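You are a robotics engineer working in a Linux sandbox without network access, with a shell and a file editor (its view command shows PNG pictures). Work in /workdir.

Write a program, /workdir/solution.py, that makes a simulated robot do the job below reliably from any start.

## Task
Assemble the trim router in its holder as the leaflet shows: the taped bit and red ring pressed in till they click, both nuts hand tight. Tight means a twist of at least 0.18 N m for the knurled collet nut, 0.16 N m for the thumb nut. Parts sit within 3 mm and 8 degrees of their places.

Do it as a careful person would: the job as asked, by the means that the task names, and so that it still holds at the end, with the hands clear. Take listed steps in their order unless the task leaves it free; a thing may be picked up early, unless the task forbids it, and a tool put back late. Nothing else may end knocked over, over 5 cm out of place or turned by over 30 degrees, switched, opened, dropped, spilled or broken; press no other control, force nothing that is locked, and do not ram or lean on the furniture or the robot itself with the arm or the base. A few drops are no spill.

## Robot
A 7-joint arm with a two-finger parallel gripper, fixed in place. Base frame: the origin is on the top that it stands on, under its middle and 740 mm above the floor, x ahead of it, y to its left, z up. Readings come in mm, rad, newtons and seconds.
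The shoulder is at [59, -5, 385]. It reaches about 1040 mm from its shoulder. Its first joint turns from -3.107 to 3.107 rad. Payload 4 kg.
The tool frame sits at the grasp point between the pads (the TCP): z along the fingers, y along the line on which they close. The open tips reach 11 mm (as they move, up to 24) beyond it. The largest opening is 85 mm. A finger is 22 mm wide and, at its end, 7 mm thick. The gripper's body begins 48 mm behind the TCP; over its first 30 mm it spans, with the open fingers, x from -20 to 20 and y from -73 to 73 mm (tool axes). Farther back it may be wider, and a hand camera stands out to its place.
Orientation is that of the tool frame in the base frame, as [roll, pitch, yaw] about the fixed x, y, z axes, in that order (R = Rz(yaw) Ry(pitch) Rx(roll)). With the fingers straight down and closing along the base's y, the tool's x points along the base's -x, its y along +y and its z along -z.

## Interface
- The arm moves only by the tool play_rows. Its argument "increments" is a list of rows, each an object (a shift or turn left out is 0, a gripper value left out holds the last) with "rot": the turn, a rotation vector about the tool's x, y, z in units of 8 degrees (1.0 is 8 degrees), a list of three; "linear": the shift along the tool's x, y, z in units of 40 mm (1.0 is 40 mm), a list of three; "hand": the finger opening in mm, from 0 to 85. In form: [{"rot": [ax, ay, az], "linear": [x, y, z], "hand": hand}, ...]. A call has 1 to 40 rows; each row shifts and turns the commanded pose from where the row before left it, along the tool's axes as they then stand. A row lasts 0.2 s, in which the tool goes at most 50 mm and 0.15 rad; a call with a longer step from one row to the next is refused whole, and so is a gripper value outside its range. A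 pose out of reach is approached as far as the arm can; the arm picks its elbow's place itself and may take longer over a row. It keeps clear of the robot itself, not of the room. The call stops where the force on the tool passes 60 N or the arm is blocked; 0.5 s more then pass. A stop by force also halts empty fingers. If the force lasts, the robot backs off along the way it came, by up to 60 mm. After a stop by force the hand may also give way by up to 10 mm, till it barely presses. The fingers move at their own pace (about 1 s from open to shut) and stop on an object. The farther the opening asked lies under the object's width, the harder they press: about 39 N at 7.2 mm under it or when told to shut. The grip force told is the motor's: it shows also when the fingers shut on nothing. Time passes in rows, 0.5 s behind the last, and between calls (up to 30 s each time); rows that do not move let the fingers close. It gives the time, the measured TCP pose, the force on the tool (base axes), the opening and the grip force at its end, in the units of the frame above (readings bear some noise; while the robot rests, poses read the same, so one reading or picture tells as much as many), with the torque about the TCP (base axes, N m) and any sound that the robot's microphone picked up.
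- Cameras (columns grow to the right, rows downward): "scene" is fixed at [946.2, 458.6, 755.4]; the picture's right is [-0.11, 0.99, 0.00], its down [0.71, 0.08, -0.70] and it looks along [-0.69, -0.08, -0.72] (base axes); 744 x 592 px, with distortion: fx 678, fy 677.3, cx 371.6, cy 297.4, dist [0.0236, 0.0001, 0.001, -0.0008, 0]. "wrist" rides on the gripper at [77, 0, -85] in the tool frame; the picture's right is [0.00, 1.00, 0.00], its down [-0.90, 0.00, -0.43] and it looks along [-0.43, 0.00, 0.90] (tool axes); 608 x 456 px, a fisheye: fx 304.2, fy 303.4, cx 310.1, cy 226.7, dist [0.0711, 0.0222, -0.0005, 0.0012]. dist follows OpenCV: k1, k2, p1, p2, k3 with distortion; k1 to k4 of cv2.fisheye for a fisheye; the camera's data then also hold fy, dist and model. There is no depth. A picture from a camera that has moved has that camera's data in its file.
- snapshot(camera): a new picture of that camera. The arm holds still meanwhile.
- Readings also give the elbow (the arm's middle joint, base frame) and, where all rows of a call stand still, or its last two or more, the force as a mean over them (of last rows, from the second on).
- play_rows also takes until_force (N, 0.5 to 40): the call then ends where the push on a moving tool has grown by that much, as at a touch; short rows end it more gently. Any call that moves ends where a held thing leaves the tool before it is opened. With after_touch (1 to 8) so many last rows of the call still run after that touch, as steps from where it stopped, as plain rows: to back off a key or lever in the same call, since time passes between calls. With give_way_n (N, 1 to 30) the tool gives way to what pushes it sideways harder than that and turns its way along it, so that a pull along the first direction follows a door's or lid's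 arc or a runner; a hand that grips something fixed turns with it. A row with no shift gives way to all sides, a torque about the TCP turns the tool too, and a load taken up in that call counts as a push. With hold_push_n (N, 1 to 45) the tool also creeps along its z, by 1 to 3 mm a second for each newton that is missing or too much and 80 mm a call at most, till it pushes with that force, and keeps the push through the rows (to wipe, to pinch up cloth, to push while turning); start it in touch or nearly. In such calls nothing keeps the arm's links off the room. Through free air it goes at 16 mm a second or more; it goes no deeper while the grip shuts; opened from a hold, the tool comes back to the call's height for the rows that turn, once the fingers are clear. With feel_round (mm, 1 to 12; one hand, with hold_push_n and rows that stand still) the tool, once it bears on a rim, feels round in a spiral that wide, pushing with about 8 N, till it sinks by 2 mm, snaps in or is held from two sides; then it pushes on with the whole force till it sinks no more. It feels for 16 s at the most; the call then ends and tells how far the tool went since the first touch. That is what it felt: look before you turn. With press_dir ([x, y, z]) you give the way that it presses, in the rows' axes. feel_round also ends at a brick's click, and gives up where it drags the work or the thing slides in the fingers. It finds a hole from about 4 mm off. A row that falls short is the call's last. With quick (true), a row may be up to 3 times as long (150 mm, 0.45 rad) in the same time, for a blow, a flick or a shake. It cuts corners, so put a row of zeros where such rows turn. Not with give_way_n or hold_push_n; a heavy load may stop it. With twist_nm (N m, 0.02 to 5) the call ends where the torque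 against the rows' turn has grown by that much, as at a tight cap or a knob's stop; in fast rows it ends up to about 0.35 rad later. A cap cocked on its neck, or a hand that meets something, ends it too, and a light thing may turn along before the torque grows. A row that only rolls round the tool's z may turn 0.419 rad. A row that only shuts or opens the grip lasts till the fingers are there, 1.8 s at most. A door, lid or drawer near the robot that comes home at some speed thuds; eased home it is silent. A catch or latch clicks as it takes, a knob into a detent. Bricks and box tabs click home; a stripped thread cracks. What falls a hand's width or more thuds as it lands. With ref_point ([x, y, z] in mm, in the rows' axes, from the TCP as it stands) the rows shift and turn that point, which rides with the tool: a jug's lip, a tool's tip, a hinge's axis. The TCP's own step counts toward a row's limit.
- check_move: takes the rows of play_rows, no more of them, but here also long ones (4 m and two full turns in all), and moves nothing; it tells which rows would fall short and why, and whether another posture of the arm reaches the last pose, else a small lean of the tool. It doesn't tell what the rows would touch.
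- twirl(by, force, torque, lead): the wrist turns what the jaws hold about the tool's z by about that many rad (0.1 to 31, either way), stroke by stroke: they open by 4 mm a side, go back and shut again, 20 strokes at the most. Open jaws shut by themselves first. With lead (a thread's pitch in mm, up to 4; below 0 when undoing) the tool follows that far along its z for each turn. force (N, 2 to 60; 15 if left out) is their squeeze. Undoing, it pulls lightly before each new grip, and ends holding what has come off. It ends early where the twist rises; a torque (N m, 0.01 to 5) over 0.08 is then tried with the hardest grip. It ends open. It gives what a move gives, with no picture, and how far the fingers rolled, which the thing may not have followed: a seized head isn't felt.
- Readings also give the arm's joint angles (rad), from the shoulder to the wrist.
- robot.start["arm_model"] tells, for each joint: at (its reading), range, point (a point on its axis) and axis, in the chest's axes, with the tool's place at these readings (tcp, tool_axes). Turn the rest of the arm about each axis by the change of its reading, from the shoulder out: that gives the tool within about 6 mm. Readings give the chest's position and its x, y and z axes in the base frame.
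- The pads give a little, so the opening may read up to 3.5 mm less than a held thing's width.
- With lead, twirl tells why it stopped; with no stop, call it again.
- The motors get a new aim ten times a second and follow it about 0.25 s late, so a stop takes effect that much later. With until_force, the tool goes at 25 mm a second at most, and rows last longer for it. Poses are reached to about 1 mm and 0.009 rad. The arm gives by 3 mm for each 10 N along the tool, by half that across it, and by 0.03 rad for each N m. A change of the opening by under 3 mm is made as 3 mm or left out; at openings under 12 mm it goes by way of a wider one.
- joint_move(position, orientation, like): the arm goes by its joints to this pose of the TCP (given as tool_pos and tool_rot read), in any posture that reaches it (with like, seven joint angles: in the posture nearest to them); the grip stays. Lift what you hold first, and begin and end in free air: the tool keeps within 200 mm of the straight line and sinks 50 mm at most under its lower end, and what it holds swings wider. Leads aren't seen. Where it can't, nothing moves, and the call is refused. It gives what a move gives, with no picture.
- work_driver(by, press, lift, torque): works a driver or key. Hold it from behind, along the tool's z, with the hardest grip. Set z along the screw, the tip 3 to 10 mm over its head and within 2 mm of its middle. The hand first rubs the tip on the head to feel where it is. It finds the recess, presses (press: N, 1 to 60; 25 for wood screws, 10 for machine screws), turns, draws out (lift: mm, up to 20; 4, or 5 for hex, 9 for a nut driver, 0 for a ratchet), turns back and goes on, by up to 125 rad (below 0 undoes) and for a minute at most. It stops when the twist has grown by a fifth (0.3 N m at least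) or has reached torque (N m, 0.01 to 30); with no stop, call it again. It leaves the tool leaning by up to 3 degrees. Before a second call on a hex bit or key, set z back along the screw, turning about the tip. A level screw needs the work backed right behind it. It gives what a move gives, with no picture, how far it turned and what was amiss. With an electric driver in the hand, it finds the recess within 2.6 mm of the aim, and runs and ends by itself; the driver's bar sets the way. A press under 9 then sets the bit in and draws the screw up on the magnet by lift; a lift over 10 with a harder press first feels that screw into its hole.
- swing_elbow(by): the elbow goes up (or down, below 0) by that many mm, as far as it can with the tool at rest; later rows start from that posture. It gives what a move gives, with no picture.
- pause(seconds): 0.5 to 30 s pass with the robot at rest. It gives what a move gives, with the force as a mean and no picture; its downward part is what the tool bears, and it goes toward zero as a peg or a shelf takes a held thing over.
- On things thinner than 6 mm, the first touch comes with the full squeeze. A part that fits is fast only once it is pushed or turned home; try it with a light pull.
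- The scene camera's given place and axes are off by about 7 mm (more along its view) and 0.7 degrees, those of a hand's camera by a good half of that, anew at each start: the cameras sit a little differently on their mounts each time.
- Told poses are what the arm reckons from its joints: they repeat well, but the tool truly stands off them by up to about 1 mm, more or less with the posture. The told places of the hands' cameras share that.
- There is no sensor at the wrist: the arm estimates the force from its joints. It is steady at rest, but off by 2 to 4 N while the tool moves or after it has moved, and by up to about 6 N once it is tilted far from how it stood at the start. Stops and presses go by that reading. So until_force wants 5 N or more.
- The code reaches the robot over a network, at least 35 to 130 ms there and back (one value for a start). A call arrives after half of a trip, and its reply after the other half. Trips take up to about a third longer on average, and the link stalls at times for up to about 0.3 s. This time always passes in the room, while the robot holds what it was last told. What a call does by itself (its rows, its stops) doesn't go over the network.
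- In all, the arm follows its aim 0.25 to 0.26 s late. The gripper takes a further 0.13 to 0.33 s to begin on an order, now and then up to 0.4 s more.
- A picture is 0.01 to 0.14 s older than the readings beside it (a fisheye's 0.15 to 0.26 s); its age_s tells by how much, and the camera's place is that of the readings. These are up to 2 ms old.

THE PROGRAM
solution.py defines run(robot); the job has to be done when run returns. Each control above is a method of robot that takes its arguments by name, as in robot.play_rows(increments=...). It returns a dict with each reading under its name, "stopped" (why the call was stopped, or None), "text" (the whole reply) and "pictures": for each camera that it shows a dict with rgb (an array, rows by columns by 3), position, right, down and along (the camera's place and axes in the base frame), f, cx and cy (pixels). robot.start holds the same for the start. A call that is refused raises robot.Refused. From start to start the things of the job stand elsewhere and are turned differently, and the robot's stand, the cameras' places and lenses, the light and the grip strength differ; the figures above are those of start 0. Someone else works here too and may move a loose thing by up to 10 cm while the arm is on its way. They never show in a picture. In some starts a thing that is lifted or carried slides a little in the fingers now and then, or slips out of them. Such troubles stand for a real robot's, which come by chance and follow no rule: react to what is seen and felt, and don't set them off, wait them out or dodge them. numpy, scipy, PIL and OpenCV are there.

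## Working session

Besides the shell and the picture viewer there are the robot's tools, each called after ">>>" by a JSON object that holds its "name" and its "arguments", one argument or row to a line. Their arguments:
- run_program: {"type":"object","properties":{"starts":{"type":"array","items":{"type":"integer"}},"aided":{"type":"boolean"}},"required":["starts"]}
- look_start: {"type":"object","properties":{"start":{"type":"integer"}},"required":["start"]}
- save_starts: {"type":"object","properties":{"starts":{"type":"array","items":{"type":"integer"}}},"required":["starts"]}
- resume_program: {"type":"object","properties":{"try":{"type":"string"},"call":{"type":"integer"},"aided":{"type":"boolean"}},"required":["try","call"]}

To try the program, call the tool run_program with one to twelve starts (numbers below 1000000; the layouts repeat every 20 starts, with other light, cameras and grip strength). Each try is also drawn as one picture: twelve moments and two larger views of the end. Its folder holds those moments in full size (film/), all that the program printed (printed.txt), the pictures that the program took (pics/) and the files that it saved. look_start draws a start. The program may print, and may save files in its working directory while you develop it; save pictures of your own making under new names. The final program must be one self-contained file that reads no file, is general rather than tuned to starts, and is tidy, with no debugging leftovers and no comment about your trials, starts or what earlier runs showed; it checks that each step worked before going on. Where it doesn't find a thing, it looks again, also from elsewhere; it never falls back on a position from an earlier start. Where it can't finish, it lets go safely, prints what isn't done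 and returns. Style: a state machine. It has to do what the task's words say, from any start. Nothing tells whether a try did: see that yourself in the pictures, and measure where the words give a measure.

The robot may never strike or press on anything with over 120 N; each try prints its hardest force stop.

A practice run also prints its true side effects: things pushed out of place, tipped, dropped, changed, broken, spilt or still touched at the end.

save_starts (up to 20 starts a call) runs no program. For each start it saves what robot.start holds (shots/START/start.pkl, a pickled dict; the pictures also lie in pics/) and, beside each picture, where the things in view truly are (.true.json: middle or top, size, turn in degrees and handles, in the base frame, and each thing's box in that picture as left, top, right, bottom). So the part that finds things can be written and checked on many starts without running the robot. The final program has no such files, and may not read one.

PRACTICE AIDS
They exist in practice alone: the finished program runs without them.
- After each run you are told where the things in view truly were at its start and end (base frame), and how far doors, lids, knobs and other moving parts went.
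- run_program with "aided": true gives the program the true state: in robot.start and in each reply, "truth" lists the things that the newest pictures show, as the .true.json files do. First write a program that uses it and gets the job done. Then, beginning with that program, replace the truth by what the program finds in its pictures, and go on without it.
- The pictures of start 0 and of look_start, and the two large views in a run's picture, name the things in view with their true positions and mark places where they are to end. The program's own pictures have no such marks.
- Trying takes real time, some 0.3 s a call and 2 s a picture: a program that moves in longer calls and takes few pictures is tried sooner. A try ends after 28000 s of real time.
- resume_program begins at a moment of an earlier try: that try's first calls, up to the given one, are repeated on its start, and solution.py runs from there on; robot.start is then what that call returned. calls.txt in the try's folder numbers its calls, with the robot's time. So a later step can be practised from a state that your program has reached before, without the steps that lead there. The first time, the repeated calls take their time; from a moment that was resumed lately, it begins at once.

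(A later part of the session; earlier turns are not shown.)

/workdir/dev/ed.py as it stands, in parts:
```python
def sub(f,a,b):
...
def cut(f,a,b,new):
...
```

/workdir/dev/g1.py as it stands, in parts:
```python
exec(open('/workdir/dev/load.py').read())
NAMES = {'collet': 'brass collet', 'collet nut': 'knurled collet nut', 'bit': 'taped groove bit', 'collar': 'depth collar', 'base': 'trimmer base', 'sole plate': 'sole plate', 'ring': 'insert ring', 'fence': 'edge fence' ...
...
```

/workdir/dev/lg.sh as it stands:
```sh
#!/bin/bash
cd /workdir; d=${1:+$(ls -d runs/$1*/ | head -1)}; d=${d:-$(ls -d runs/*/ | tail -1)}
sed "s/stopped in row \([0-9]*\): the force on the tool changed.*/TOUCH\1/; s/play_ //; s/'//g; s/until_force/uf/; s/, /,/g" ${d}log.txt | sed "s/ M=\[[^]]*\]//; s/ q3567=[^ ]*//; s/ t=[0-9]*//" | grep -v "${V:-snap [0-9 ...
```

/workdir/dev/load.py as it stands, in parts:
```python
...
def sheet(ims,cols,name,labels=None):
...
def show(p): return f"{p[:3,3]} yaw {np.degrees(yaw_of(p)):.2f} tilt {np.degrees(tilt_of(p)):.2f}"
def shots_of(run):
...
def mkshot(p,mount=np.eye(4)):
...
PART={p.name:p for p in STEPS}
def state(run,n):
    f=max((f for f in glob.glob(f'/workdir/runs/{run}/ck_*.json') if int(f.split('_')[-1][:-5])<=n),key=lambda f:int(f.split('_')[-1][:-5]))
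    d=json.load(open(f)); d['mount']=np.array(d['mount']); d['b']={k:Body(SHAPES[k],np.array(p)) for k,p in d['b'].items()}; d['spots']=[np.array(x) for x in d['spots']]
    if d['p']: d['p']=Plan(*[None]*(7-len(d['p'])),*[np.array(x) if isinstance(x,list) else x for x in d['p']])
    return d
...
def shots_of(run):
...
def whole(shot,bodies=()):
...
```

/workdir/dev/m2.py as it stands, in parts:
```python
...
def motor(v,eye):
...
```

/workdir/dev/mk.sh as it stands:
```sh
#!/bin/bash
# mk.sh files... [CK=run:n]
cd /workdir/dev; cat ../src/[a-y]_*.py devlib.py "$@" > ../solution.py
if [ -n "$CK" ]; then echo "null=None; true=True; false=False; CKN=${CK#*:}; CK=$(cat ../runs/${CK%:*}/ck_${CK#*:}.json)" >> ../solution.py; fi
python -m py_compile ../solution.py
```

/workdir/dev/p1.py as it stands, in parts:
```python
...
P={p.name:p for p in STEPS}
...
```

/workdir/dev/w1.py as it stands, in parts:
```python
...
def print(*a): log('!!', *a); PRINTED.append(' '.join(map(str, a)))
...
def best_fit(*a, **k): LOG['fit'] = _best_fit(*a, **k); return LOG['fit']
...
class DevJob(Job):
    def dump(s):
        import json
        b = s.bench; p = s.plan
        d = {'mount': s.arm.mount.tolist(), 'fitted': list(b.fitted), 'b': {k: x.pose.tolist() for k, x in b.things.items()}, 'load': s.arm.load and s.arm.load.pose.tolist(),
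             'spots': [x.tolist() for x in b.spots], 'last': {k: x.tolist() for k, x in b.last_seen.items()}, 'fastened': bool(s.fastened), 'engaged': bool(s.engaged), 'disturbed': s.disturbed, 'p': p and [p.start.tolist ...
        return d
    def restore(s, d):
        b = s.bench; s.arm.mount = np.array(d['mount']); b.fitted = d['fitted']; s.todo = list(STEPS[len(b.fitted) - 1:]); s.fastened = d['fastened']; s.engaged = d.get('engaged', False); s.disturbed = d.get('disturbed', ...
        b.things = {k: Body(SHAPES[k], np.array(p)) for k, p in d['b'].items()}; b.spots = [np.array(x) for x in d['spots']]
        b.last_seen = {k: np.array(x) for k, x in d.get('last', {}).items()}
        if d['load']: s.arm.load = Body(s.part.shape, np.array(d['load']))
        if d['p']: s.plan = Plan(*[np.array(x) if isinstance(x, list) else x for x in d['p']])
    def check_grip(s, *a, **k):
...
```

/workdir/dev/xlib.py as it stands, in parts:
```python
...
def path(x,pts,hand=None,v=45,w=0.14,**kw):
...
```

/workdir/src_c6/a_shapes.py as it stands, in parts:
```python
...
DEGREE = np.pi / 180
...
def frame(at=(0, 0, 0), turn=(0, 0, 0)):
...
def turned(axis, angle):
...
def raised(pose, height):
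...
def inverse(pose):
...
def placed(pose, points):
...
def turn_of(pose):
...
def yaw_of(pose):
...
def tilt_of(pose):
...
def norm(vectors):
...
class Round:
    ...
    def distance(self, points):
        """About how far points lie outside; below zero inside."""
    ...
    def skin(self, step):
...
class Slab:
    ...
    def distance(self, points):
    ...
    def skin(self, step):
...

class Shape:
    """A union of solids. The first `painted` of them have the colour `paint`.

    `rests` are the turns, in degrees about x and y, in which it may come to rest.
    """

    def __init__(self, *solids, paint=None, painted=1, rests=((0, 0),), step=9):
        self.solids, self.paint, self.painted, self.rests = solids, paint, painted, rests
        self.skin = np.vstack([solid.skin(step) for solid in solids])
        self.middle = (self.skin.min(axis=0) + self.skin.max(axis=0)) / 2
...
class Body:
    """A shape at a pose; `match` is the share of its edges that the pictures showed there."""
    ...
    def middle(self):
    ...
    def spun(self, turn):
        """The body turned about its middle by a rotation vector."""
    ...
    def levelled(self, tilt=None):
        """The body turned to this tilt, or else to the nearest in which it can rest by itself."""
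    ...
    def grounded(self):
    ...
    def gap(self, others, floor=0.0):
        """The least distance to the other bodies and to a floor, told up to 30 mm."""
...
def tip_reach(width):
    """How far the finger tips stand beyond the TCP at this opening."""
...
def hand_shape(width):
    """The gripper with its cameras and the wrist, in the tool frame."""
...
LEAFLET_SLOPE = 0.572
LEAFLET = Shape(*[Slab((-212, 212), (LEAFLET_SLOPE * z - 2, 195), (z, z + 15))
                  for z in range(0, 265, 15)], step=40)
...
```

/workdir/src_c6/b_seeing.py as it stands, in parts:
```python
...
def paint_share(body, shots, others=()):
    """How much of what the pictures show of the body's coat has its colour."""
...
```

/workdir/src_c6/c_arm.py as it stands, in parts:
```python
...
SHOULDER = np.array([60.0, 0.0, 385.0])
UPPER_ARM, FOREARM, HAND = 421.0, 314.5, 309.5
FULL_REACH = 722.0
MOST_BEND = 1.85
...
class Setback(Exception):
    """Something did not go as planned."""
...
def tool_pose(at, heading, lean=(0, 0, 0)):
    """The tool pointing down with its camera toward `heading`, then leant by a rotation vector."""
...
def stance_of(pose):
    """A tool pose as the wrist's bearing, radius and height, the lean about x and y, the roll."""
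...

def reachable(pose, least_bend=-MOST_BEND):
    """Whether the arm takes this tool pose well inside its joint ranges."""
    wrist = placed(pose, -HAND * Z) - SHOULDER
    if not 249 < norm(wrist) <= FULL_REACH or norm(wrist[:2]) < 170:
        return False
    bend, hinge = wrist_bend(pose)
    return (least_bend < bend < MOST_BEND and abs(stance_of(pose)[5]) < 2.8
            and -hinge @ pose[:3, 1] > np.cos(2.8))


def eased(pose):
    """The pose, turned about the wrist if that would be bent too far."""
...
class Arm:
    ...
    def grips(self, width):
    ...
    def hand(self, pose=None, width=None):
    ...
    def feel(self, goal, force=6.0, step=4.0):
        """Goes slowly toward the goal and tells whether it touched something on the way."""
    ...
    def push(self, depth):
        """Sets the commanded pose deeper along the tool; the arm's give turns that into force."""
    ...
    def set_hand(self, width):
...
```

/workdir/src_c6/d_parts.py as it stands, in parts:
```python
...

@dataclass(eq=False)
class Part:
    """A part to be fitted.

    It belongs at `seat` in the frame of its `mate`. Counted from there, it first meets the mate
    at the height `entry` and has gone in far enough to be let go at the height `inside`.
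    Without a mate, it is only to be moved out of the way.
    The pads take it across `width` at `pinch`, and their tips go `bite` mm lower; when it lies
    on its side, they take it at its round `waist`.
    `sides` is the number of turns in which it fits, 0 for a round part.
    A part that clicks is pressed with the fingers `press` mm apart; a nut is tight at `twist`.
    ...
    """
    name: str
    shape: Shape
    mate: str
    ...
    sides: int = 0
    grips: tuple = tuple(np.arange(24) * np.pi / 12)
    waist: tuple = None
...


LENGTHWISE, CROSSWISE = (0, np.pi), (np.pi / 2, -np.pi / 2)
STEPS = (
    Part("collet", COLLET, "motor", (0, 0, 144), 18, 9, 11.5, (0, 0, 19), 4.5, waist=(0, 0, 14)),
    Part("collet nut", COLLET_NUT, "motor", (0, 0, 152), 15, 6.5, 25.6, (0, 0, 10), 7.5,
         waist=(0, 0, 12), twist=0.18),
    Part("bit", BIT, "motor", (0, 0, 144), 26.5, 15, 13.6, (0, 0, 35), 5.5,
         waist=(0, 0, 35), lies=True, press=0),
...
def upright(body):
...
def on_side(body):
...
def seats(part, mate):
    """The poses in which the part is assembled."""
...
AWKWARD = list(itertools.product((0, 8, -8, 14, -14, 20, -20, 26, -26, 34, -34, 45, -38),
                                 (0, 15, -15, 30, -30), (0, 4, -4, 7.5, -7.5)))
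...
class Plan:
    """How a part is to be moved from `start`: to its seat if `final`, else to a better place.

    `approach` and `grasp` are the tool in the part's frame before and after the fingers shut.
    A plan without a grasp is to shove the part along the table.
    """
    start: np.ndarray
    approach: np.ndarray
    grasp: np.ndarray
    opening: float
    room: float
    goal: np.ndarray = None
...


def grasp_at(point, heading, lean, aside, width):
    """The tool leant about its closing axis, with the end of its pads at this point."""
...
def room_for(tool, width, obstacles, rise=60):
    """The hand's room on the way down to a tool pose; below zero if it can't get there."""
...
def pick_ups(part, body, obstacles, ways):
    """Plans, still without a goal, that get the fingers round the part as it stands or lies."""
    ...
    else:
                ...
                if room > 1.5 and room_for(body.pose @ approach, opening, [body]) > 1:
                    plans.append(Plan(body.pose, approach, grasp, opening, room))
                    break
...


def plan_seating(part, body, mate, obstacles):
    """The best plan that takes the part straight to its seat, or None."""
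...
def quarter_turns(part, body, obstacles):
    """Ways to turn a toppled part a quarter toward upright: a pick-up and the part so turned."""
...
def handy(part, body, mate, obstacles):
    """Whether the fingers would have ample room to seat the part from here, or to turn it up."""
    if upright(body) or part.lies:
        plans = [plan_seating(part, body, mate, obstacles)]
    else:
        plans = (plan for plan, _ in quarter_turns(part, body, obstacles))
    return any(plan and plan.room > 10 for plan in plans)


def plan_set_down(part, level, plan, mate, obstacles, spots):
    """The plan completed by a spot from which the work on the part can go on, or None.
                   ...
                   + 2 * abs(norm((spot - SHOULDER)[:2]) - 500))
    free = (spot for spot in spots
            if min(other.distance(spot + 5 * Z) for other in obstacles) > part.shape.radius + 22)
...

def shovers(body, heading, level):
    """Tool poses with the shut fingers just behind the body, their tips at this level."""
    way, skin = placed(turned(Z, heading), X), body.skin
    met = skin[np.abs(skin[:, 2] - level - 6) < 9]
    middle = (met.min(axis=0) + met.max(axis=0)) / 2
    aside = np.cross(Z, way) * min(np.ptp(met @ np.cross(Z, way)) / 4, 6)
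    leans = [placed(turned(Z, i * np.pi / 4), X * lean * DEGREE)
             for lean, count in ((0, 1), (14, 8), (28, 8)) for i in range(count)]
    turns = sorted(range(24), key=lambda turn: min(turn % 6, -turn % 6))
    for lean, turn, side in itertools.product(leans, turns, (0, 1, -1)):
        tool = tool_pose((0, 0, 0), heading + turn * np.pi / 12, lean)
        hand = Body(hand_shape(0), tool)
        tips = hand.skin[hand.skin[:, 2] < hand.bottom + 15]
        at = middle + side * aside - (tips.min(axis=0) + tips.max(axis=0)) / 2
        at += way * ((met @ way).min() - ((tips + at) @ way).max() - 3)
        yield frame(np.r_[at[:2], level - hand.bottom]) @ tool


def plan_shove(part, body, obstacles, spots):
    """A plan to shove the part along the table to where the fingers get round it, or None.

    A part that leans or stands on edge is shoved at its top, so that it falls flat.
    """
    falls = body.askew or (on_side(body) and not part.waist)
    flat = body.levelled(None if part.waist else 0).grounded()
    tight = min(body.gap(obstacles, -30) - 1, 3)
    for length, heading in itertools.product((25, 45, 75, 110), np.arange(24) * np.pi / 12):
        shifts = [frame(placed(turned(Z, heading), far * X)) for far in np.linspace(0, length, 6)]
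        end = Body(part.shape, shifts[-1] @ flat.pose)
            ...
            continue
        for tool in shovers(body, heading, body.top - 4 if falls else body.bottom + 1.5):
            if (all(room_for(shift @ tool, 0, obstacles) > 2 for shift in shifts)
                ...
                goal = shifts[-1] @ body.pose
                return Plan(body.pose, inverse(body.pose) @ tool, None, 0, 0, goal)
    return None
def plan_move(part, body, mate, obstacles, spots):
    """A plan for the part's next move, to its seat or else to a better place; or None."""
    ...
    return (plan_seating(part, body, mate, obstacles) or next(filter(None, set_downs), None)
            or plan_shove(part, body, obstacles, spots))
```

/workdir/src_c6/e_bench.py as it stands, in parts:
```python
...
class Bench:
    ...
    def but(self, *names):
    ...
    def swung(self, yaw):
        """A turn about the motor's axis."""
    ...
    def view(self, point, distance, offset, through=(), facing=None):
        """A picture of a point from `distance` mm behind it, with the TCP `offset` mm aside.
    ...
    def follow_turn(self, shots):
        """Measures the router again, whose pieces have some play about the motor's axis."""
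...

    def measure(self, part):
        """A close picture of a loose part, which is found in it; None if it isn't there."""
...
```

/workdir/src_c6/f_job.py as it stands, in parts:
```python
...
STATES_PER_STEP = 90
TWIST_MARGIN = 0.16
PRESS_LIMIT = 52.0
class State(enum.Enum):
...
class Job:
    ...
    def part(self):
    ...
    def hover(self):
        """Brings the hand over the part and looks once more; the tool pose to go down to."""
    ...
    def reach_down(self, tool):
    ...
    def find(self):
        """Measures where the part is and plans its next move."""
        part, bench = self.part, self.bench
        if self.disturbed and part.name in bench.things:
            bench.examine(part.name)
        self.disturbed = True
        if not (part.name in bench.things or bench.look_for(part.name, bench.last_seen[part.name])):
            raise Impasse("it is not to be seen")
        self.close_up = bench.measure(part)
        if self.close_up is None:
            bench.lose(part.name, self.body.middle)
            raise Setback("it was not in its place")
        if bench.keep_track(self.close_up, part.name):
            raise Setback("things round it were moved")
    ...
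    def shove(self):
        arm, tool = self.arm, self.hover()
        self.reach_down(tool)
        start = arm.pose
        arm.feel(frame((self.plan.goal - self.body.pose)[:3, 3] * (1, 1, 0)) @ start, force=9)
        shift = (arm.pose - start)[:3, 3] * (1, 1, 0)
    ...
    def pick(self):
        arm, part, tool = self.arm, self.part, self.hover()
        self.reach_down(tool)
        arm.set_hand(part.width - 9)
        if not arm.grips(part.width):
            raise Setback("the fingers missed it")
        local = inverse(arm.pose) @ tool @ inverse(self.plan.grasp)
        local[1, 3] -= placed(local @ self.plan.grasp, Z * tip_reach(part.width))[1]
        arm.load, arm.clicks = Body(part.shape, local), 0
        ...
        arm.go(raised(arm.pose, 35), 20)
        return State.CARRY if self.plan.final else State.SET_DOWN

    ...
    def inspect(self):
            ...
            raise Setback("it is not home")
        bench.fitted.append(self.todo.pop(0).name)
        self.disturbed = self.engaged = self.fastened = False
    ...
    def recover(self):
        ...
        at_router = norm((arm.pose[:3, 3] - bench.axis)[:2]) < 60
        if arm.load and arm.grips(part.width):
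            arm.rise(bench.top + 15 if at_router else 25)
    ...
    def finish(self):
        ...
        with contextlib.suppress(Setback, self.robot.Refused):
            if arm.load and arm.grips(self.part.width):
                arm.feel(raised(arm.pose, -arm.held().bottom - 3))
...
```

```bash
cd /workdir/dev; grep -n -E "#6(6[5-9]|7[0-9]|8[0-2]) " ../runs/030_start54/log.txt | cut -c1-260
```

```text
781:  #665 play_ {'n': 9} t=1621 p=[470.3, 347.9, 104.1] F=[0.3, 0.6, -0.7] M=[-0.11, 0.05, -0.01] w=25.0/42.0 q3567=-1.1,-2.0,-2.0,2.1  
782:  #666 play_ {'n': 22} t=1626 p=[309.5, 408.8, 380.6] F=[-0.1, -0.3, -1.0] M=[0.05, -0.15, -0.03] w=25.0/43.1 q3567=-1.5,-2.3,-1.7,1.7  
783:  #667 swing {'by': 200} t=1630 p=[309.5, 408.9, 380.8] F=[1.1, 0.1, 0.8] M=[0.03, 0.08, -0.01] w=25.0/42.8 q3567=-0.4,-3.0,-1.3,2.3  {'out of reach, approached as far as the arm can': 'row 1'}
784:  #668 play_ {'n': 10} t=1632 p=[367.7, 390.6, 239.3] F=[0.2, -0.4, 0.4] M=[0.1, 0.06, -0.05] w=25.0/42.7 q3567=-0.6,-2.7,-1.4,2.5  
785:  #669 swing {'by': 200} t=1634 p=[367.6, 390.8, 239.2] F=[0.7, 1.1, 0.3] M=[-0.19, 0.01, 0.02] w=25.0/42.5 q3567=-0.4,-2.9,-1.4,2.6  {'out of reach, approached as far as the arm can': 'row 1'}
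786:  #670 play_ {'n': 10} t=1636 p=[462.8, 353.4, 85.4] F=[-0.1, 1.2, 2.3] M=[0.07, -0.01, 0.12] w=25.0/42.9 q3567=-1.0,-2.1,-1.9,3.1  
787:  #671 swing {'by': 200} t=1637 p=[462.7, 353.5, 85.8] F=[-0.2, 1.1, 2.3] M=[0.08, -0.01, 0.12] w=25.0/43.0 q3567=-1.0,-2.1,-1.9,3.1  {'out of reach, approached as far as the arm can': 'row 1'}
788:  #672 play_ {'n': 5} t=1639 p=[466.1, 349.9, 77.6] F=[-1.0, 0.4, -0.5] M=[-0.26, -0.14, 0.05] w=25.0/42.6 q3567=-1.4,-1.7,-2.0,3.1  {'out of reach, approached as far as the arm can': 'row 1 (row 1: joint 6, 7 at its end (1 is at the shoulder); short by 11
793:  #673 play_ {'n': 9} t=1641 p=[466.5, 350.4, 77.6] F=[0.3, 0.4, -0.7] M=[-0.17, 0.08, 0.01] w=25.0/42.6 q3567=-1.2,-1.9,-2.0,2.1  
794:  #674 play_ {'n': 22} t=1646 p=[310.5, 409.9, 380.7] F=[1.2, 1.3, -0.6] M=[-0.25, 0.1, 0.09] w=25.0/42.5 q3567=-1.6,-2.2,-1.7,1.7  
795:  #675 swing {'by': 200} t=1650 p=[310.5, 410.0, 380.8] F=[0.0, 0.5, 0.5] M=[0.03, 0.11, -0.01] w=25.0/42.4 q3567=-0.4,-3.0,-1.3,2.3  {'out of reach, approached as far as the arm can': 'row 1'}
796:  #676 play_ {'n': 10} t=1652 p=[368.3, 391.7, 238.4] F=[-0.3, 0.0, 0.9] M=[-0.1, -0.1, 0.24] w=25.0/42.8 q3567=-0.6,-2.7,-1.4,2.5  
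797:  #677 swing {'by': 200} t=1654 p=[368.2, 391.9, 238.8] F=[0.4, -0.3, -0.7] M=[0.05, -0.06, 0.16] w=25.0/42.4 q3567=-0.3,-2.9,-1.4,2.7  {'out of reach, approached as far as the arm can': 'row 1'}
798:  #678 play_ {'n': 10} t=1656 p=[462.1, 353.3, 85.2] F=[-1.2, 1.2, 0.7] M=[-0.19, -0.11, 0.14] w=25.0/42.2 q3567=-1.0,-2.1,-1.9,3.1  
799:  #679 swing {'by': 200} t=1657 p=[462.0, 353.5, 85.5] F=[-1.3, 1.1, 0.6] M=[-0.21, -0.12, 0.15] w=25.0/42.5 q3567=-1.0,-2.1,-1.9,3.1  {'out of reach, approached as far as the arm can': 'row 1'}
800:  #680 play_ {'n': 5} t=1659 p=[466.4, 349.6, 78.2] F=[0.8, 0.6, 0.4] M=[0.11, 0.09, 0.0] w=25.0/42.6 q3567=-1.4,-1.7,-2.1,3.1  {'out of reach, approached as far as the arm can': 'row 1 (row 1: joint 6, 7 at its end (1 is at the shoulder); short by 11.0 mm
805:  #681 play_ {'n': 9} t=1661 p=[466.9, 349.6, 77.8] F=[0.7, 1.0, 0.0] M=[-0.22, 0.13, 0.02] w=25.0/43.0 q3567=-1.2,-1.9,-2.0,2.1  
806:  #682 play_ {'n': 22} t=1666 p=[310.2, 410.7, 380.7] F=[0.3, 0.4, -1.0] M=[0.05, 0.05, -0.03] w=25.0/42.3 q3567=-1.6,-2.2,-1.7,1.7  
```

```bash
cd /workdir/dev; cat > x6.py <<'E'
from ed import *
# 2: no strong outward lean through the stretched wrist
sub('src/c_arm.py','''def reachable(pose, least_bend=-MOST_BEND):
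    """Whether the arm takes this tool pose well inside its joint ranges."""
    wrist = placed(pose, -HAND * Z) - SHOULDER
    if not 249 < norm(wrist) <= FULL_REACH or norm(wrist[:2]) < 170:
        return False
''','''def reachable(pose, least_bend=-MOST_BEND):
    """Whether the arm takes this tool pose well inside its joint ranges.

    A leaning tool must not bend the wrist backward: the way out of that winds the wrist up.
    """
    wrist = placed(pose, -HAND * Z) - SHOULDER
    if not 249 < norm(wrist) <= FULL_REACH or norm(wrist[:2]) < 170:
        return False
    if pose[2, 2] > -np.cos(25 * DEGREE):
        least_bend = max(least_bend, 0.15)
''')
# 1: set-down planner
sub('src/d_parts.py','''    if upright(body) or part.lies:
        plans = [plan_seating(part, body, mate, obstacles)]
    else:
        plans = (plan for plan, _ in quarter_turns(part, body, obstacles))
    return any(plan and plan.room > 10 for plan in plans)
''','''    if not (upright(body) or part.lies):
        return any(plan.room > 5 for plan, _ in quarter_turns(part, body, obstacles))
    yaws = (-0.15, 0.15) if part.lies else (0,)
    plans = (plan_seating(part, body.spun(Z * yaw), mate, obstacles) for yaw in yaws)
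    return all(plan and plan.room > 10 for plan in plans)
''')
cut('src/d_parts.py','    free = (spot for spot in spots','def shovers','''    free = [spot for spot in spots
            if min(other.distance(spot + 5 * Z) for other in obstacles) > part.shape.radius + 22]
    for spot in free[::3] + free[1::3] + free[2::3]:
        goals = [frame(spot, Z * yaw) @ attitude for yaw in np.arange(12) * np.pi / 6]
        for goal in sorted(goals, key=lambda goal: abs(stance_of(goal @ plan.grasp)[5])):
            if room_for(goal @ plan.grasp, plan.opening, obstacles) > 10 and (
                    mate is None or handy(part, Body(part.shape, goal), mate, obstacles)):
                return replace(plan, goal=goal, final=False)
    return None


def plan_tipping(part, body, obstacles, spots):
    """A plan to take a flat part that stands on edge by its faces and tip it over, or None."""
    if part.waist or not on_side(body):
        return None
    width, facing = np.ptp(part.shape.skin[:, 2]), np.arctan2(body.pose[1, 2], body.pose[0, 2])
    for side, angle in itertools.product(CROSSWISE, (42 * DEGREE, -42 * DEGREE)):
        tool = grasp_at(np.r_[body.middle[:2], body.top - 7], facing + side, 0, 0, width)
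        grasp, room = inverse(body.pose) @ tool, room_for(tool, width + 10, obstacles)
        plan, tipped = Plan(body.pose, grasp, grasp, width, width + 10, room), body.spun(
            tool[:3, 0] * angle)
        if room > 1.5 and (plan := plan_set_down(part, tipped, plan, None, obstacles, spots)):
            return plan
    return None


''')
sub('src/d_parts.py','''        plan, tipped = Plan(body.pose, grasp, grasp, width, width + 10, room), body.spun(
            tool[:3, 0] * angle)
''','''        plan = Plan(body.pose, grasp, grasp, width, width + 10, room)
        tipped = body.spun(tool[:3, 0] * angle)
''')
sub('src/d_parts.py','''    `approach` and `grasp` are the tool in the part's frame before and after the fingers shut.
''','''    `approach` and `grasp` are the tool in the part's frame before and after the fingers shut
    from `opening` to `width`.
''')
sub('src/d_parts.py','''    grasp: np.ndarray
    opening: float''','''    grasp: np.ndarray
    width: float
    opening: float''')
sub('src/d_parts.py','Plan(body.pose, approach, grasp, opening, room)','Plan(body.pose, approach, grasp, part.width, opening, room)')
sub('src/d_parts.py','tool, None, 0, 0, goal)','tool, None, 0, 0, 0, goal)')
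sub('src/d_parts.py','''            or plan_shove(part, body, obstacles, spots))''','''            or plan_tipping(part, body, obstacles, spots)
            or plan_shove(part, body, obstacles, spots))''')
# 4: rake
sub('src/d_parts.py','''"""Tool poses with the shut fingers just behind the body, their tips at this level."""''','''"""Tool poses with the tips of the shut fingers at this level, just behind or over the body."""''')
sub('src/d_parts.py','''        at += way * ((met @ way).min() - ((tips + at) @ way).max() - 3)
''','''        if level < body.top:
            at += way * ((met @ way).min() - ((tips + at) @ way).max() - 3)
''')
sub('src/d_parts.py','''    A part that leans or stands on edge is shoved at its top, so that it falls flat.
    """
    falls = body.askew or (on_side(body) and not part.waist)
''','''    A part that leans is shoved at its top, so that it falls flat. Where the fingers don't get
    behind a part, they draw it along from above.
    """
    levels = (body.top - 4 if body.askew else body.bottom + 1.5, body.top + 1.5)
''')
sub('src/d_parts.py','''    for length, heading in itertools.product((25, 45, 75, 110), np.arange(24) * np.pi / 12):
''','''    for level, length, heading in itertools.product(levels, (25, 45, 75, 110), ALL_ROUND):
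''')
sub('src/d_parts.py','shovers(body, heading, body.top - 4 if falls else body.bottom + 1.5)','shovers(body, heading, level)')
sub('src/d_parts.py','grips: tuple = tuple(np.arange(24) * np.pi / 12)','grips: tuple = ALL_ROUND')
sub('src/d_parts.py','''LENGTHWISE, CROSSWISE = (0, np.pi), (np.pi / 2, -np.pi / 2)
''','')
sub('src/d_parts.py','''@dataclass(eq=False)
class Part:''','''LENGTHWISE, CROSSWISE = (0, np.pi), (np.pi / 2, -np.pi / 2)
ALL_ROUND = tuple(np.arange(24) * np.pi / 12)


@dataclass(eq=False)
class Part:''')
sub('src/f_job.py','''        self.reach_down(tool)
        start = arm.pose
''','''        if arm.hand(tool).bottom > self.body.top:
            arm.feel(raised(tool, -5), step=2)
            arm.push(1)
        else:
            self.reach_down(tool)
        start = arm.aim
''')
sub('src/f_job.py','''        arm.set_hand(part.width - 9)
        if not arm.grips(part.width):''','''        arm.set_hand(plan.width - 9)
        if not arm.grips(plan.width):''')
sub('src/f_job.py','''        arm, part, tool = self.arm, self.part, self.hover()
''','''        arm, part, plan, tool = self.arm, self.part, self.plan, self.hover()
''')
sub('src/f_job.py','''tool @ inverse(self.plan.grasp)
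        local[1, 3] -= placed(local @ self.plan.grasp, Z * tip_reach(part.width))[1]''','''tool @ inverse(plan.grasp)
        local[1, 3] -= placed(local @ plan.grasp, Z * tip_reach(plan.width))[1]''')
sub('src/f_job.py','State.CARRY if self.plan.final else','State.CARRY if plan.final else')
sub('src/f_job.py','if arm.load and arm.grips(part.width):','if arm.load and arm.grips(self.plan.width):')
sub('src/f_job.py','if arm.load and arm.grips(self.part.width):','if arm.load and arm.grips(self.plan.width):')
# 5: second look
cut('src/f_job.py','''        part, bench = self.part, self.bench
        router =''','''        bench.fitted.append(''','''        part, bench = self.part, self.bench
        fastens, side = part.twist or part.press is not None, 0.4 * (self.setbacks % 3)
        height = bench.gauge(part, side)
        if height > (part.inside if fastens and not self.fastened else HOME):
            height = bench.gauge(part, side - 0.7)
        if height > (part.inside if fastens else HOME):
            raise Setback("it is not to be seen rightly in its place")
        if fastens and not (self.fastened and height < HOME):
            self.setbacks += self.fastened
            return State.TIGHTEN if part.twist else State.PRESS
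''')
sub('src/f_job.py','TWIST_MARGIN = 0.16','HOME = 2.4\nTWIST_MARGIN = 0.16')
sub('src/e_bench.py','''    def measure(self, part):''','''    def gauge(self, part, side):
        """How high a part stands over its seat; infinite if it isn't there, or sits awry.

        `side` turns the place to look from round the motor.
        """
        body, router = self.things[part.name], [*self.fitted, part.name]
        point = np.r_[body.middle[:2], max(self.top, body.top)]
        facing = yaw_of(self.things["motor"].pose) - np.pi / 2 + side
        shots = [self.view(point, 45, 20, router, facing), self.view(point, 50, -50, router)]
        self.follow_turn(shots)
        seat = min(seats(part, self.things[part.mate]),
                   key=lambda pose: norm(turn_of(inverse(pose) @ body.pose)))
        spread, others = (1, 1, 2, 0.03, 0.03, 0.03 * bool(part.sides)), self.but(part.name)
        poses = [raised(seat, height) for height in np.arange(0, part.entry + 3, 2.5)]
        poses += [self.swung(yaw * DEGREE) @ seat for yaw in (-3, 3) if part.sides]
        body = best_fit([Body(part.shape, pose) for pose in poses], shots, spread, others)
        self.things[part.name] = body
        miss = body.middle - placed(seat, part.shape.middle)
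        seen = body.match * min(1, 5 * paint_share(body, shots, others)) > 0.35
        straight = norm(miss[:2]) < 2.4 and norm(turn_of(inverse(seat) @ body.pose)) < 6 * DEGREE
        return miss[2] if seen and straight else np.inf

    def measure(self, part):''')
sub('dev/w1.py',"p.grasp.tolist(), float(p.opening)","p.grasp.tolist(), float(p.width), float(p.opening)")
sub('dev/w1.py',"        if d['p']: s.plan =","        if d['p'] and len(d['p']) == 7: d['p'].insert(3, s.part.width)\n        if d['p']: s.plan =")
sub('dev/load.py',"    if d['p']: d['p']=Plan(*[None]*(7-len(d['p'])),","    if d['p'] and len(d['p'])==7: d['p'].insert(3,0)\n    if d['p']: d['p']=Plan(")
E
python x6.py; awk 'length>100' ../src/*.py; sed -n '/def inspect/,/def press/p' ../src/f_job.py
cat > k3.py <<'E'
exec(open('load.py').read())
for run,n,name in (('030_start54',371,'collet nut'),('030_start54',645,'collet nut'),('030_start49',412,'fence'),('030_start52',375,'bit')):
    st=state(run,n); p=PART[name]; b=st['b'][p.name]; ob=[x for k,x in st['b'].items() if k!=p.name]; t0=time.time()
    pl=plan_move(p,b,st['b'][p.mate],ob,st['spots'])
    print(run,n,show(b.pose),f'{time.time()-t0:.0f}s')
    if pl: print('  ',pl.final,pl.width,pl.room,'goal',show(pl.goal),'tool',show(b.pose@pl.approach),Body(hand_shape(0),b.pose@pl.approach).bottom,b.top,flush=True)
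E
grep "^>" ../runs/030_start52/log.txt | tail -12;  grep "^>" ../runs/030_start49/log.txt | grep fence | head -20; timeout 550 python k3.py
```

```text
    def inspect(self):
        """Measures how the part sits on the router and decides what it still needs."""
        part, bench = self.part, self.bench
        fastens, side = part.twist or part.press is not None, 0.4 * (self.setbacks % 3)
        height = bench.gauge(part, side)
        if height > (part.inside if fastens and not self.fastened else HOME):
            height = bench.gauge(part, side - 0.7)
        if height > (part.inside if fastens else HOME):
            raise Setback("it is not to be seen rightly in its place")
        if fastens and not (self.fastened and height < HOME):
            self.setbacks += self.fastened
            return State.TIGHTEN if part.twist else State.PRESS
        bench.fitted.append(self.todo.pop(0).name)
        self.disturbed = self.engaged = self.fastened = False
        self.setbacks = self.moves = 0
        return State.FIND if self.todo else State.FINISH

    def press(self):
> bit pick @344
> bit carry @356
> bit recover @361
> bit find @362
> bit make_room @380
> bit recover @380
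> bit find @381
> bit make_room @390
> bit recover @390
> bit find @391
> bit make_room @399
> bit finish @399
> fence find @362
> fence pick @364
> fence set_down @372
> fence find @377
> fence pick @386
> fence carry @394
> fence recover @396
> fence find @397
> fence shove @412
> fence find @421
> fence shove @430
> fence find @439
> fence shove @448
> fence find @457
> fence shove @466
> fence find @475
> fence shove @484
> fence find @493
> fence shove @502
> fence find @511
030_start54 371 [469.39 363.87  18.38] yaw 177.57 tilt 180.00 4s
   False 25.6 15.894213922349607 goal [495.39 354.4   12.78] yaw 12.57 tilt 90.00 tool [472.49 349.96  27.05] yaw -77.43 tilt 144.00 0.816885991366 18.380004707140472
030_start54 645 [459.25 338.11  12.17] yaw -88.57 tilt 90.00 1s
   False 25.6 28.783476474732538 goal [468.4  338.33   0.  ] yaw 31.43 tilt 0.00 tool [485.49 338.76  26.97] yaw 1.43 tilt 144.00 0.7368812842259018 24.347046817155938
030_start49 412 [365.78 641.14  11.38] yaw -136.63 tilt 90.00 0s
   False 14.0 30.0 goal [350.99 513.64  18.29] yaw -46.63 tilt 132.00 tool [360.69 636.33  41.06] yaw -46.63 tilt 180.00 16.62488526157386 23.380805893790942Traceback (most recent call last):
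  File "/workdir/dev/k3.py", line 3, in <module>
    st=state(run,n); p=PART[name]; b=st['b'][p.name]; ob=[x for k,x in st['b'].items() if k!=p.name]; t0=time.time()
                                     ~~~~~~~^^^^^^^^
KeyError: 'bit'
```

```bash
cd /workdir/dev; sed -i "s/for run,n,name in .*/for run,n,name in (('030_start52',380,'bit'),):/" k3.py; timeout 550 python k3.py; W=3000 ./sm.sh 030_start52 | tail -c 700
```

```text
030_start52 380 [366.43 261.06   2.96] yaw 124.25 tilt 84.30 250s
et nut,seat: it does not go in recover@218 set_down@219 T[[575.0,32.0,13.0] y-174 t90] !! collet nut,set_down: the move ended early (stopped in row 14: the held thing left the tool) recover@220 t90/90 l36 set_down@249 + |BIT@320 m0.47 l0 set_down@330 m0.50 T[[344.0,259.0,7.0] y100 t83] !! bit,carry: the move ended early (INJ z214) recover@361 make_room@380 T[[344.0,259.0,6.0] y104 t84] !! bit,make_room: the fingers can't get at it recover@380 make_room@390 T[[344.0,259.0,6.0] y104 t84] !! bit,make_room: the fingers can't get at it recover@390 make_room@399 T[[344.0,259.0,6.0] y104 t84] !! bit,make_room: the fingers can't get at it !! Not done: bit,collar,base,sole plate,ring,fence,thumb nut
```

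```bash
cd /workdir/dev; cat > k4.py <<'E'
exec(open('load.py').read())
st=state('030_start52',380); part=PART['bit']; body=st['b']['bit']; obstacles=[x for k,x in st['b'].items() if k!='bit']; spots=np.array(st['spots'])
print({k:round(body.gap([x],-30),1) for k,x in st['b'].items() if k!='bit' and body.gap([x],-30)<30}, show(st['b']['leaflet'].pose), placed(inverse(st['b']['leaflet'].pose),[body.pose[:3,3],placed(body.pose,46*Z)]), norm((spots-body.middle)[:,:2]).min())
flat = body.levelled(None if part.waist else 0).grounded(); tight = min(body.gap(obstacles, -30) - 1, 3)
for length in (25,45,75,110):
  r=''
  for heading in ALL_ROUND:
        shifts = [frame(placed(turned(Z, heading), far * X)) for far in np.linspace(0, length, 6)]
        end = Body(part.shape, shifts[-1] @ flat.pose)
        r+= 'g' if any(Body(part.shape, shift @ body.pose).gap(obstacles, -30) < tight for shift in shifts) else 's' if norm((spots - end.middle)[:, :2]).min() > 40 else 'p' if all(plan.room < 6 for plan in pick_ups(part, end, obstacles, AWKWARD[:75:15])) else 'O'
  print(length,r)
R=[(room_for(t,0,obstacles),reachable(t),room_for(t,0,[body]),round(np.degrees(tilt_of(t)))) for t in shovers(body,0,body.top+1.5)]
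print(sorted(R,reverse=True)[:10])
S=shots_of('030_start52'); P=[p for p in S if 372<p['n']<=380]
sheet([whole(mkshot(p,st['mount']),[body]) for p in P[-4:]],2,'a.png')
E
python k4.py
```

```text
{'leaflet': np.float64(-4.5)} [284.94 263.82   0.  ] yaw -2.00 tilt 0.00 [[81.53  0.09  2.96]
 [36.07 -5.19  7.53]] 90.40806287364417
25 sgggggggggggssssssssssss
45 ggggggggggggssssssssssss
75 ggggggggggggsssssssOOOps
110 ggggggggggggsssssssOOOOp
[(np.float64(-0.3173665987356298), np.True_, np.float64(4.112288537732518), 166), (np.float64(-0.40475564579484846), np.True_, np.float64(3.5), 180), (np.float64(-0.5407611680336526), np.True_, np.float64(4.207457026585992), 166), (-1.0, np.True_, -1.0, 166), (-1.0, np.True_, -1.0, 166), (-1.0, np.True_, -1.0, 166), (-1.0, np.True_, -1.0, 166), (-1.0, np.True_, -1.0, 166), (-1.0, np.True_, -1.0, 166), (-1.0, np.True_, -1.0, 166)]
```

View /workdir/pics/a.png

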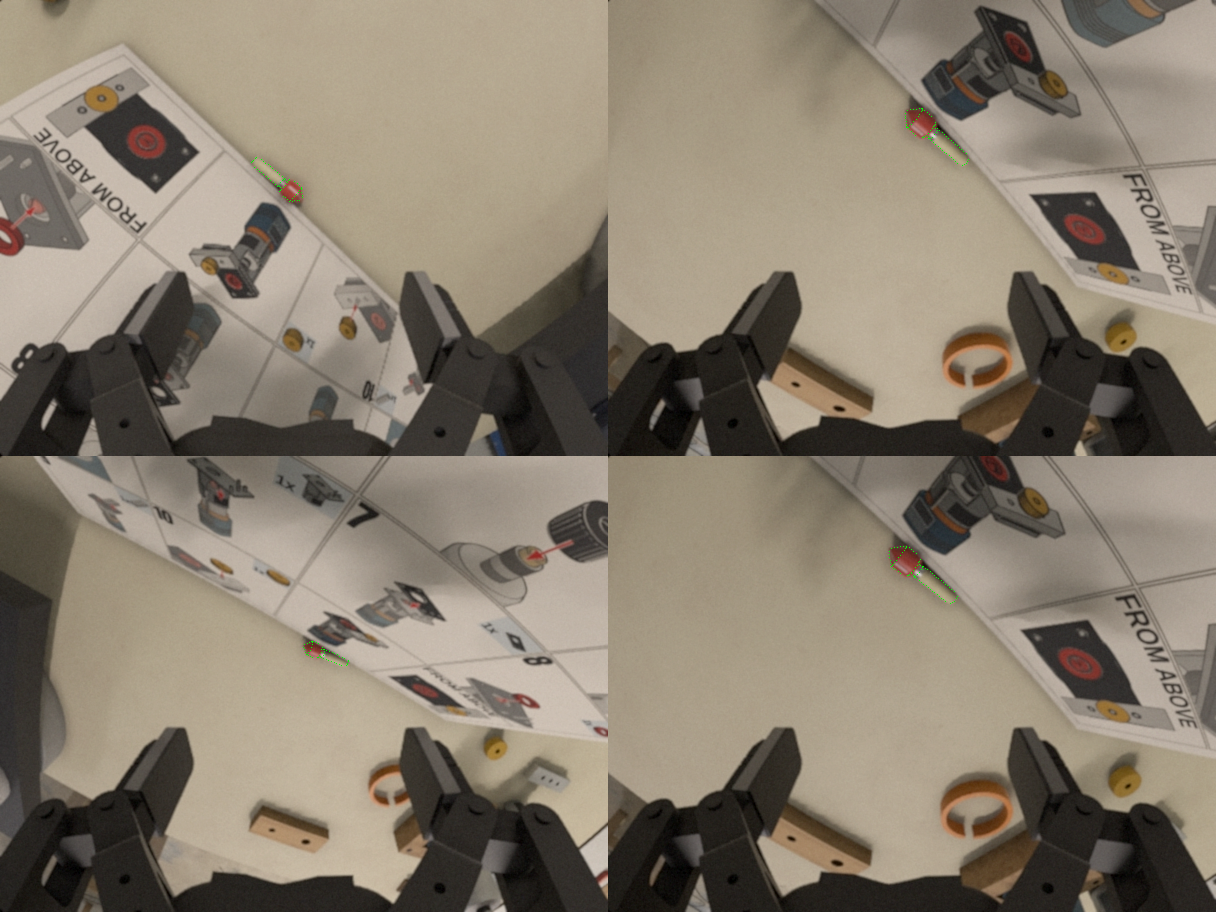

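```bash
cd /workdir/dev; cat > k5.py <<'E'
exec(open('load.py').read())
for d in sorted(glob.glob('/workdir/runs/02[5-8]_*')+glob.glob('/workdir/runs/030_*')):
    run=os.path.basename(d); st=state(run,60); L=st['b'].get('leaflet')
    f=sorted(glob.glob(d+'/shots*.pkl'))
    if not f: continue
    t=[t for p in pickle.load(open(f[0],'rb'))[:12] for t in p['truth'] or [] if t['name']=='leaflet']
    if not t or L is None: print(run,'none'); continue
    t=t[0]; c=placed(inverse(L.pose),t['centre'])
    print(run,c,'off face %.1f'%(c[1]-LEAFLET_SLOPE*c[2]),'dyaw %.1f'%((t['yaw']-np.degrees(yaw_of(L.pose))+45)%90-45))
print(t)
E
python k5.py
```

```text
028_start41 [ -0.75  99.38 133.  ] off face 23.3 dyaw 0.0
028_start45 [ -5.8   99.41 133.  ] off face 23.3 dyaw 0.0
028_start47 [ -4.89 101.31 133.  ] off face 25.2 dyaw -1.0
028_start48 [ -2.06  99.1  133.  ] off face 23.0 dyaw 0.0
028_start50 [  2.04 100.68 133.  ] off face 24.6 dyaw -1.0
028_start53 [ -0.74 101.22 133.  ] off face 25.1 dyaw -1.0
030_start42 [ -2.87 100.05 133.  ] off face 24.0 dyaw 0.0
030_start43 [ -6.14  95.73 133.  ] off face 19.7 dyaw 2.0
030_start46 [ -1.15 101.7  133.  ] off face 25.6 dyaw -1.0
030_start49 [  1.71  98.86 133.  ] off face 22.8 dyaw 0.0
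030_start52 [ -0.4   99.23 133.  ] off face 23.2 dyaw -0.0
030_start54 [ -7.17  96.14 133.  ] off face 20.1 dyaw 1.0
{'name': 'leaflet', 'centre': [-29.0, 350.0, 133.0], 'size': [420.0, 193.0, 265.0], 'yaw': 31.0, 'tilt': 0, 'foot_top_z': [0.0, 265.0]}
```

```bash
cd /workdir/dev; cat > x7.py <<'E'
from ed import *
sub('src/a_shapes.py','''class Shape:
''','''class Ramp(Slab):
    """A box whose face toward -y leans back by `slope` for each mm of height."""

    def __init__(self, x, y, z, slope):
        super().__init__(x, y, z, sharp=False)
        self.slope = slope

    def face(self, points):
        return self.low[1] + self.slope * points[..., 2]

    def distance(self, points):
        before = (self.face(points) - points[..., 1]) / np.hypot(1, self.slope)
        return np.maximum(super().distance(points), before)

    def skin(self, step):
        points = super().skin(step)
        points[:, 1] = np.maximum(points[:, 1], self.face(points))
        return np.unique(points, axis=0)


class Shape:
''')
cut('src/a_shapes.py','LEAFLET = Shape(','WALL = ','''LEAFLET = Shape(Ramp((-214, 214), (-4, 195), (0, 270), LEAFLET_SLOPE), step=25)
''')
cut('src/d_parts.py','def shovers','def plan_shove','''def shovers(body, heading, level):
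    """Tool poses with the tips of the shut fingers at this level, just behind or over the body."""
    way, across = placed(turned(Z, heading), [X, Y])
    met, behind = body.skin[np.abs(body.skin[:, 2] - level - 6) < 9], level < body.top
    middle = (met.min(axis=0) + met.max(axis=0)) / 2
    aside = across * min(np.ptp(met @ across) / 4, 6) if behind else way * 6
    leans = [placed(turned(Z, i * np.pi / 4), X * lean * DEGREE)
             for lean, count in ((0, 1), (14, 8 * behind), (28, 8 * behind)) for i in range(count)]
    turns = sorted(range(24), key=lambda turn: min(turn % 6, -turn % 6))
    for lean, turn, side in itertools.product(leans, turns, (0, 1, -1)):
        tool = tool_pose((0, 0, 0), heading + turn * np.pi / 12, lean)
        hand = Body(hand_shape(0), tool)
        tips = hand.skin[hand.skin[:, 2] < hand.bottom + 15]
        at = middle + side * aside - (tips.min(axis=0) + tips.max(axis=0)) / 2
        if behind:
            at += way * ((met @ way).min() - ((tips + at) @ way).max() - 3)
        yield frame(np.r_[at[:2], level - hand.bottom]) @ tool


''')
E
python x7.py; awk 'length>100' ../src/*.py; timeout 550 python k3.py
```

```text
030_start52 380 [366.43 261.06   2.96] yaw 124.25 tilt 84.30 57s
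   False 0 0 goal [385.84 188.61   2.96] yaw 124.25 tilt 84.30 tool [331.35 253.22  39.28] yaw -90.00 tilt 180.00 14.84786977059833 13.347869770598322
```

```bash
cd /workdir/dev; ls ../runs/030_start52/ck_38*.json; CK=030_start52:381 ./mk.sh w1.py
```

```text
../runs/030_start52/ck_380.json
../runs/030_start52/ck_381.json
```

>>> {"name": "resume_program", "arguments": {
  "try": "030_start52",
  "call": 381,
  "aided": true
}}

```text
start 52: the program ran to its end; ended at 1985 s after 411 calls; force stops 0; side effects: none; picture: runs/031_start52/film.png
truly, at the start (base frame, mm): brass collet middle [634.0, 203.0, 12.0], turned -135.0 degrees; depth collar middle [501.0, 157.0, 7.0], turned 35.0 degrees; trimmer base middle [708.0, 169.0, 59.0], turned -108.0 degrees; sole plate middle [733.0, -21.0, 19.0], turned 19.0 degrees; edge fence middle [711.0, 266.0, 7.0], turned 95.0 degrees; knurled collet nut middle [785.0, 120.0, 9.0], turned -170.0 degrees; taped groove bit middle [370.0, 188.0, 6.0], turned -120.0 degrees; insert ring middle [819.0, 8.0, 19.0], turned 19.0 degrees; thumb nut middle [578.0, 263.0, 8.0], turned -106.0 degrees; leaflet middle [288.0, 363.0, 133.0], turned -2.0 degrees
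truly, at the end (base frame, mm): depth collar middle [620.0, 135.0, 88.0], turned 1.0 degrees; trimmer base middle [636.0, 135.0, 154.0], turned -1.0 degrees; sole plate middle [636.0, 135.0, 184.0], turned -1.0 degrees; edge fence middle [674.0, 134.0, 193.0], turned 178.0 degrees; knurled collet nut middle [620.0, 135.0, 161.0], turned 52.0 degrees; taped groove bit middle [620.0, 135.0, 167.0], turned 74.0 degrees; insert ring middle [621.0, 135.0, 185.0], turned 34.0 degrees; thumb nut middle [675.0, 134.0, 208.0], turned -176.0 degrees; trimmer motor middle [620.0, 135.0, 84.0], turned -1.0 degrees; ribbed rest middle [762.0, -11.0, 8.0], turned 19.0 degrees; shank block middle [430.0, 25.0, 9.0], turned 0.0 degrees
The router is assembled.
```

```bash
cd /workdir/dev; ./sm.sh 031; V="snap" ./lg.sh 031 | sed -n '/> bit shove/,/> bit find/p' | head -60; CK=030_start49:397 ./mk.sh w1.py
```

```text
## runs/031_start52/
 |BIT@381 make_room@389 T[[344.0,259.0,6.0] y104 t84] !! bit,make_room: the fingers can't get at it recover@389 make_room@398 T[[344.0,259.0,6.0] y104 t84] !! bit,make_room: the fingers can't get at it recover@398 r0 l0 shove@407 m0.54 r0 l14 shove@437 m0.51 r6 l0 set_down@463 m0.58 + |COLLAR@533 |BASE@557 |SOLE PLATE@581 |RING@606 l8 set_down@616 (0.1,z2.3,a2,m0.83) |FENCE@669 |THUMB NUT@693 T[[662.0,231.0,8.0] y-107 t0] !! thumb nut,pick: it has moved recover@697 r5 T[[662.0,230.0,44.0] y-107 t0] !! thumb nut,carry: there is no clear way recover@727 set_down@727 + |@791 !! The router is assembled.
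> bit shove @407
  #408 {n: 37} p=[331.5,251.7,59.7] F=[1.4,1.4,-0.8] w=85.1/0.0  
  #410 {n: 1,hand: 0.0} p=[332.0,252.1,60.2] F=[1.7,0.7,-3.2] w=0.0/18.7  
  #411 {n: 2} p=[331.0,252.6,43.6] F=[1.1,-0.1,0.1] w=0.0/18.9  
  #412 {uf: 6.0,n: 6} p=[331.1,252.2,37.4] F=[0.6,0.2,4.8] w=0.0/18.6  
  #413 {n: 2} p=[331.2,252.1,37.4] F=[0.4,-0.1,7.3] w=0.0/26.5  
  #414 {uf: 9,n: 20} p=[351.2,179.4,34.2] F=[0.0,0.7,-2.1] w=0.0/18.5  
  #415 {n: 2} p=[349.8,182.4,34.0] F=[0.6,-1.6,-2.0] w=0.0/19.1  
  #416 {n: 2} p=[349.9,183.3,54.5] F=[0.5,-0.4,-2.2] w=0.0/18.8  
> bit find @416
> bit shove @437
  #438 {n: 16} p=[309.4,244.0,62.0] F=[1.6,-0.6,-1.2] w=84.8/0.1  
  #440 {n: 1,hand: 0.0} p=[309.0,243.8,61.8] F=[1.8,-0.6,-1.3] w=0.0/28.8  
  #441 {n: 2} p=[308.9,245.1,44.8] F=[0.5,-0.6,-0.4] w=0.0/29.0  
  #442 {uf: 6.0,n: 5} p=[308.6,245.2,31.2] F=[-2.2,-1.3,-0.9] w=0.0/29.7  
  #443 {uf: 6.0,n: 2} p=[309.5,244.5,28.3] F=[-0.1,-1.8,-0.6] w=0.0/28.8  
  #444 {uf: 9,n: 29} p=[415.5,217.7,27.9] F=[-0.1,-0.7,-1.1] w=0.0/29.3  
  #445 {n: 2} p=[411.4,219.0,27.8] F=[1.5,0.5,-2.0] w=0.0/28.5  
  #446 {n: 2} p=[412.0,219.2,55.4] F=[0.5,0.2,-1.5] w=0.0/29.1  
> bit find @446
```

>>> {"name": "resume_program", "arguments": {
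  "try": "030_start49",
  "call": 397,
  "aided": true
}}

```text
start 49: the program ran to its end; ended at 1267 s after 122 calls; force stops 0; side effects: none; picture: runs/032_start49/film.png
truly, at the start (base frame, mm): brass collet middle [199.0, 189.0, 12.0], turned 113.0 degrees; depth collar middle [448.0, 331.0, 7.0], turned -40.0 degrees; trimmer base middle [238.0, 546.0, 59.0], turned -11.0 degrees; sole plate middle [428.0, 430.0, 19.0], turned 48.0 degrees; edge fence middle [424.0, 703.0, 7.0], turned -93.0 degrees; knurled collet nut middle [113.0, 346.0, 9.0], turned -133.0 degrees; taped groove bit middle [192.0, 337.0, 6.0], turned -72.0 degrees; insert ring middle [488.0, 497.0, 19.0], turned 48.0 degrees; thumb nut middle [526.0, 374.0, 8.0], turned -1.0 degrees; trimmer motor middle [272.0, 392.0, 84.0], turned 45.0 degrees; leaflet middle [-98.0, 367.0, 133.0], turned 45.0 degrees; shank block middle [172.0, 199.0, 9.0], turned 61.0 degrees; ribbed rest middle [448.0, 453.0, 8.0], turned 48.0 degrees
truly, at the end (base frame, mm): depth collar middle [272.0, 392.0, 88.0], turned 41.0 degrees; trimmer base middle [284.0, 403.0, 154.0], turned 42.0 degrees; sole plate middle [284.0, 403.0, 184.0], turned 43.0 degrees; edge fence middle [312.0, 429.0, 194.0], turned 42.0 degrees; knurled collet nut middle [272.0, 392.0, 161.0], turned 175.0 degrees; taped groove bit middle [272.0, 392.0, 167.0], turned -86.0 degrees; insert ring middle [273.0, 393.0, 184.0], turned 60.0 degrees; thumb nut middle [312.0, 429.0, 209.0], turned -12.0 degrees; trimmer motor middle [272.0, 392.0, 84.0], turned 43.0 degrees; ribbed rest middle [448.0, 453.0, 8.0], turned 48.0 degrees; shank block middle [172.0, 199.0, 9.0], turned 61.0 degrees; leaflet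 middle [-98.0, 367.0, 133.0], turned 45.0 degrees
The router is assembled.
```

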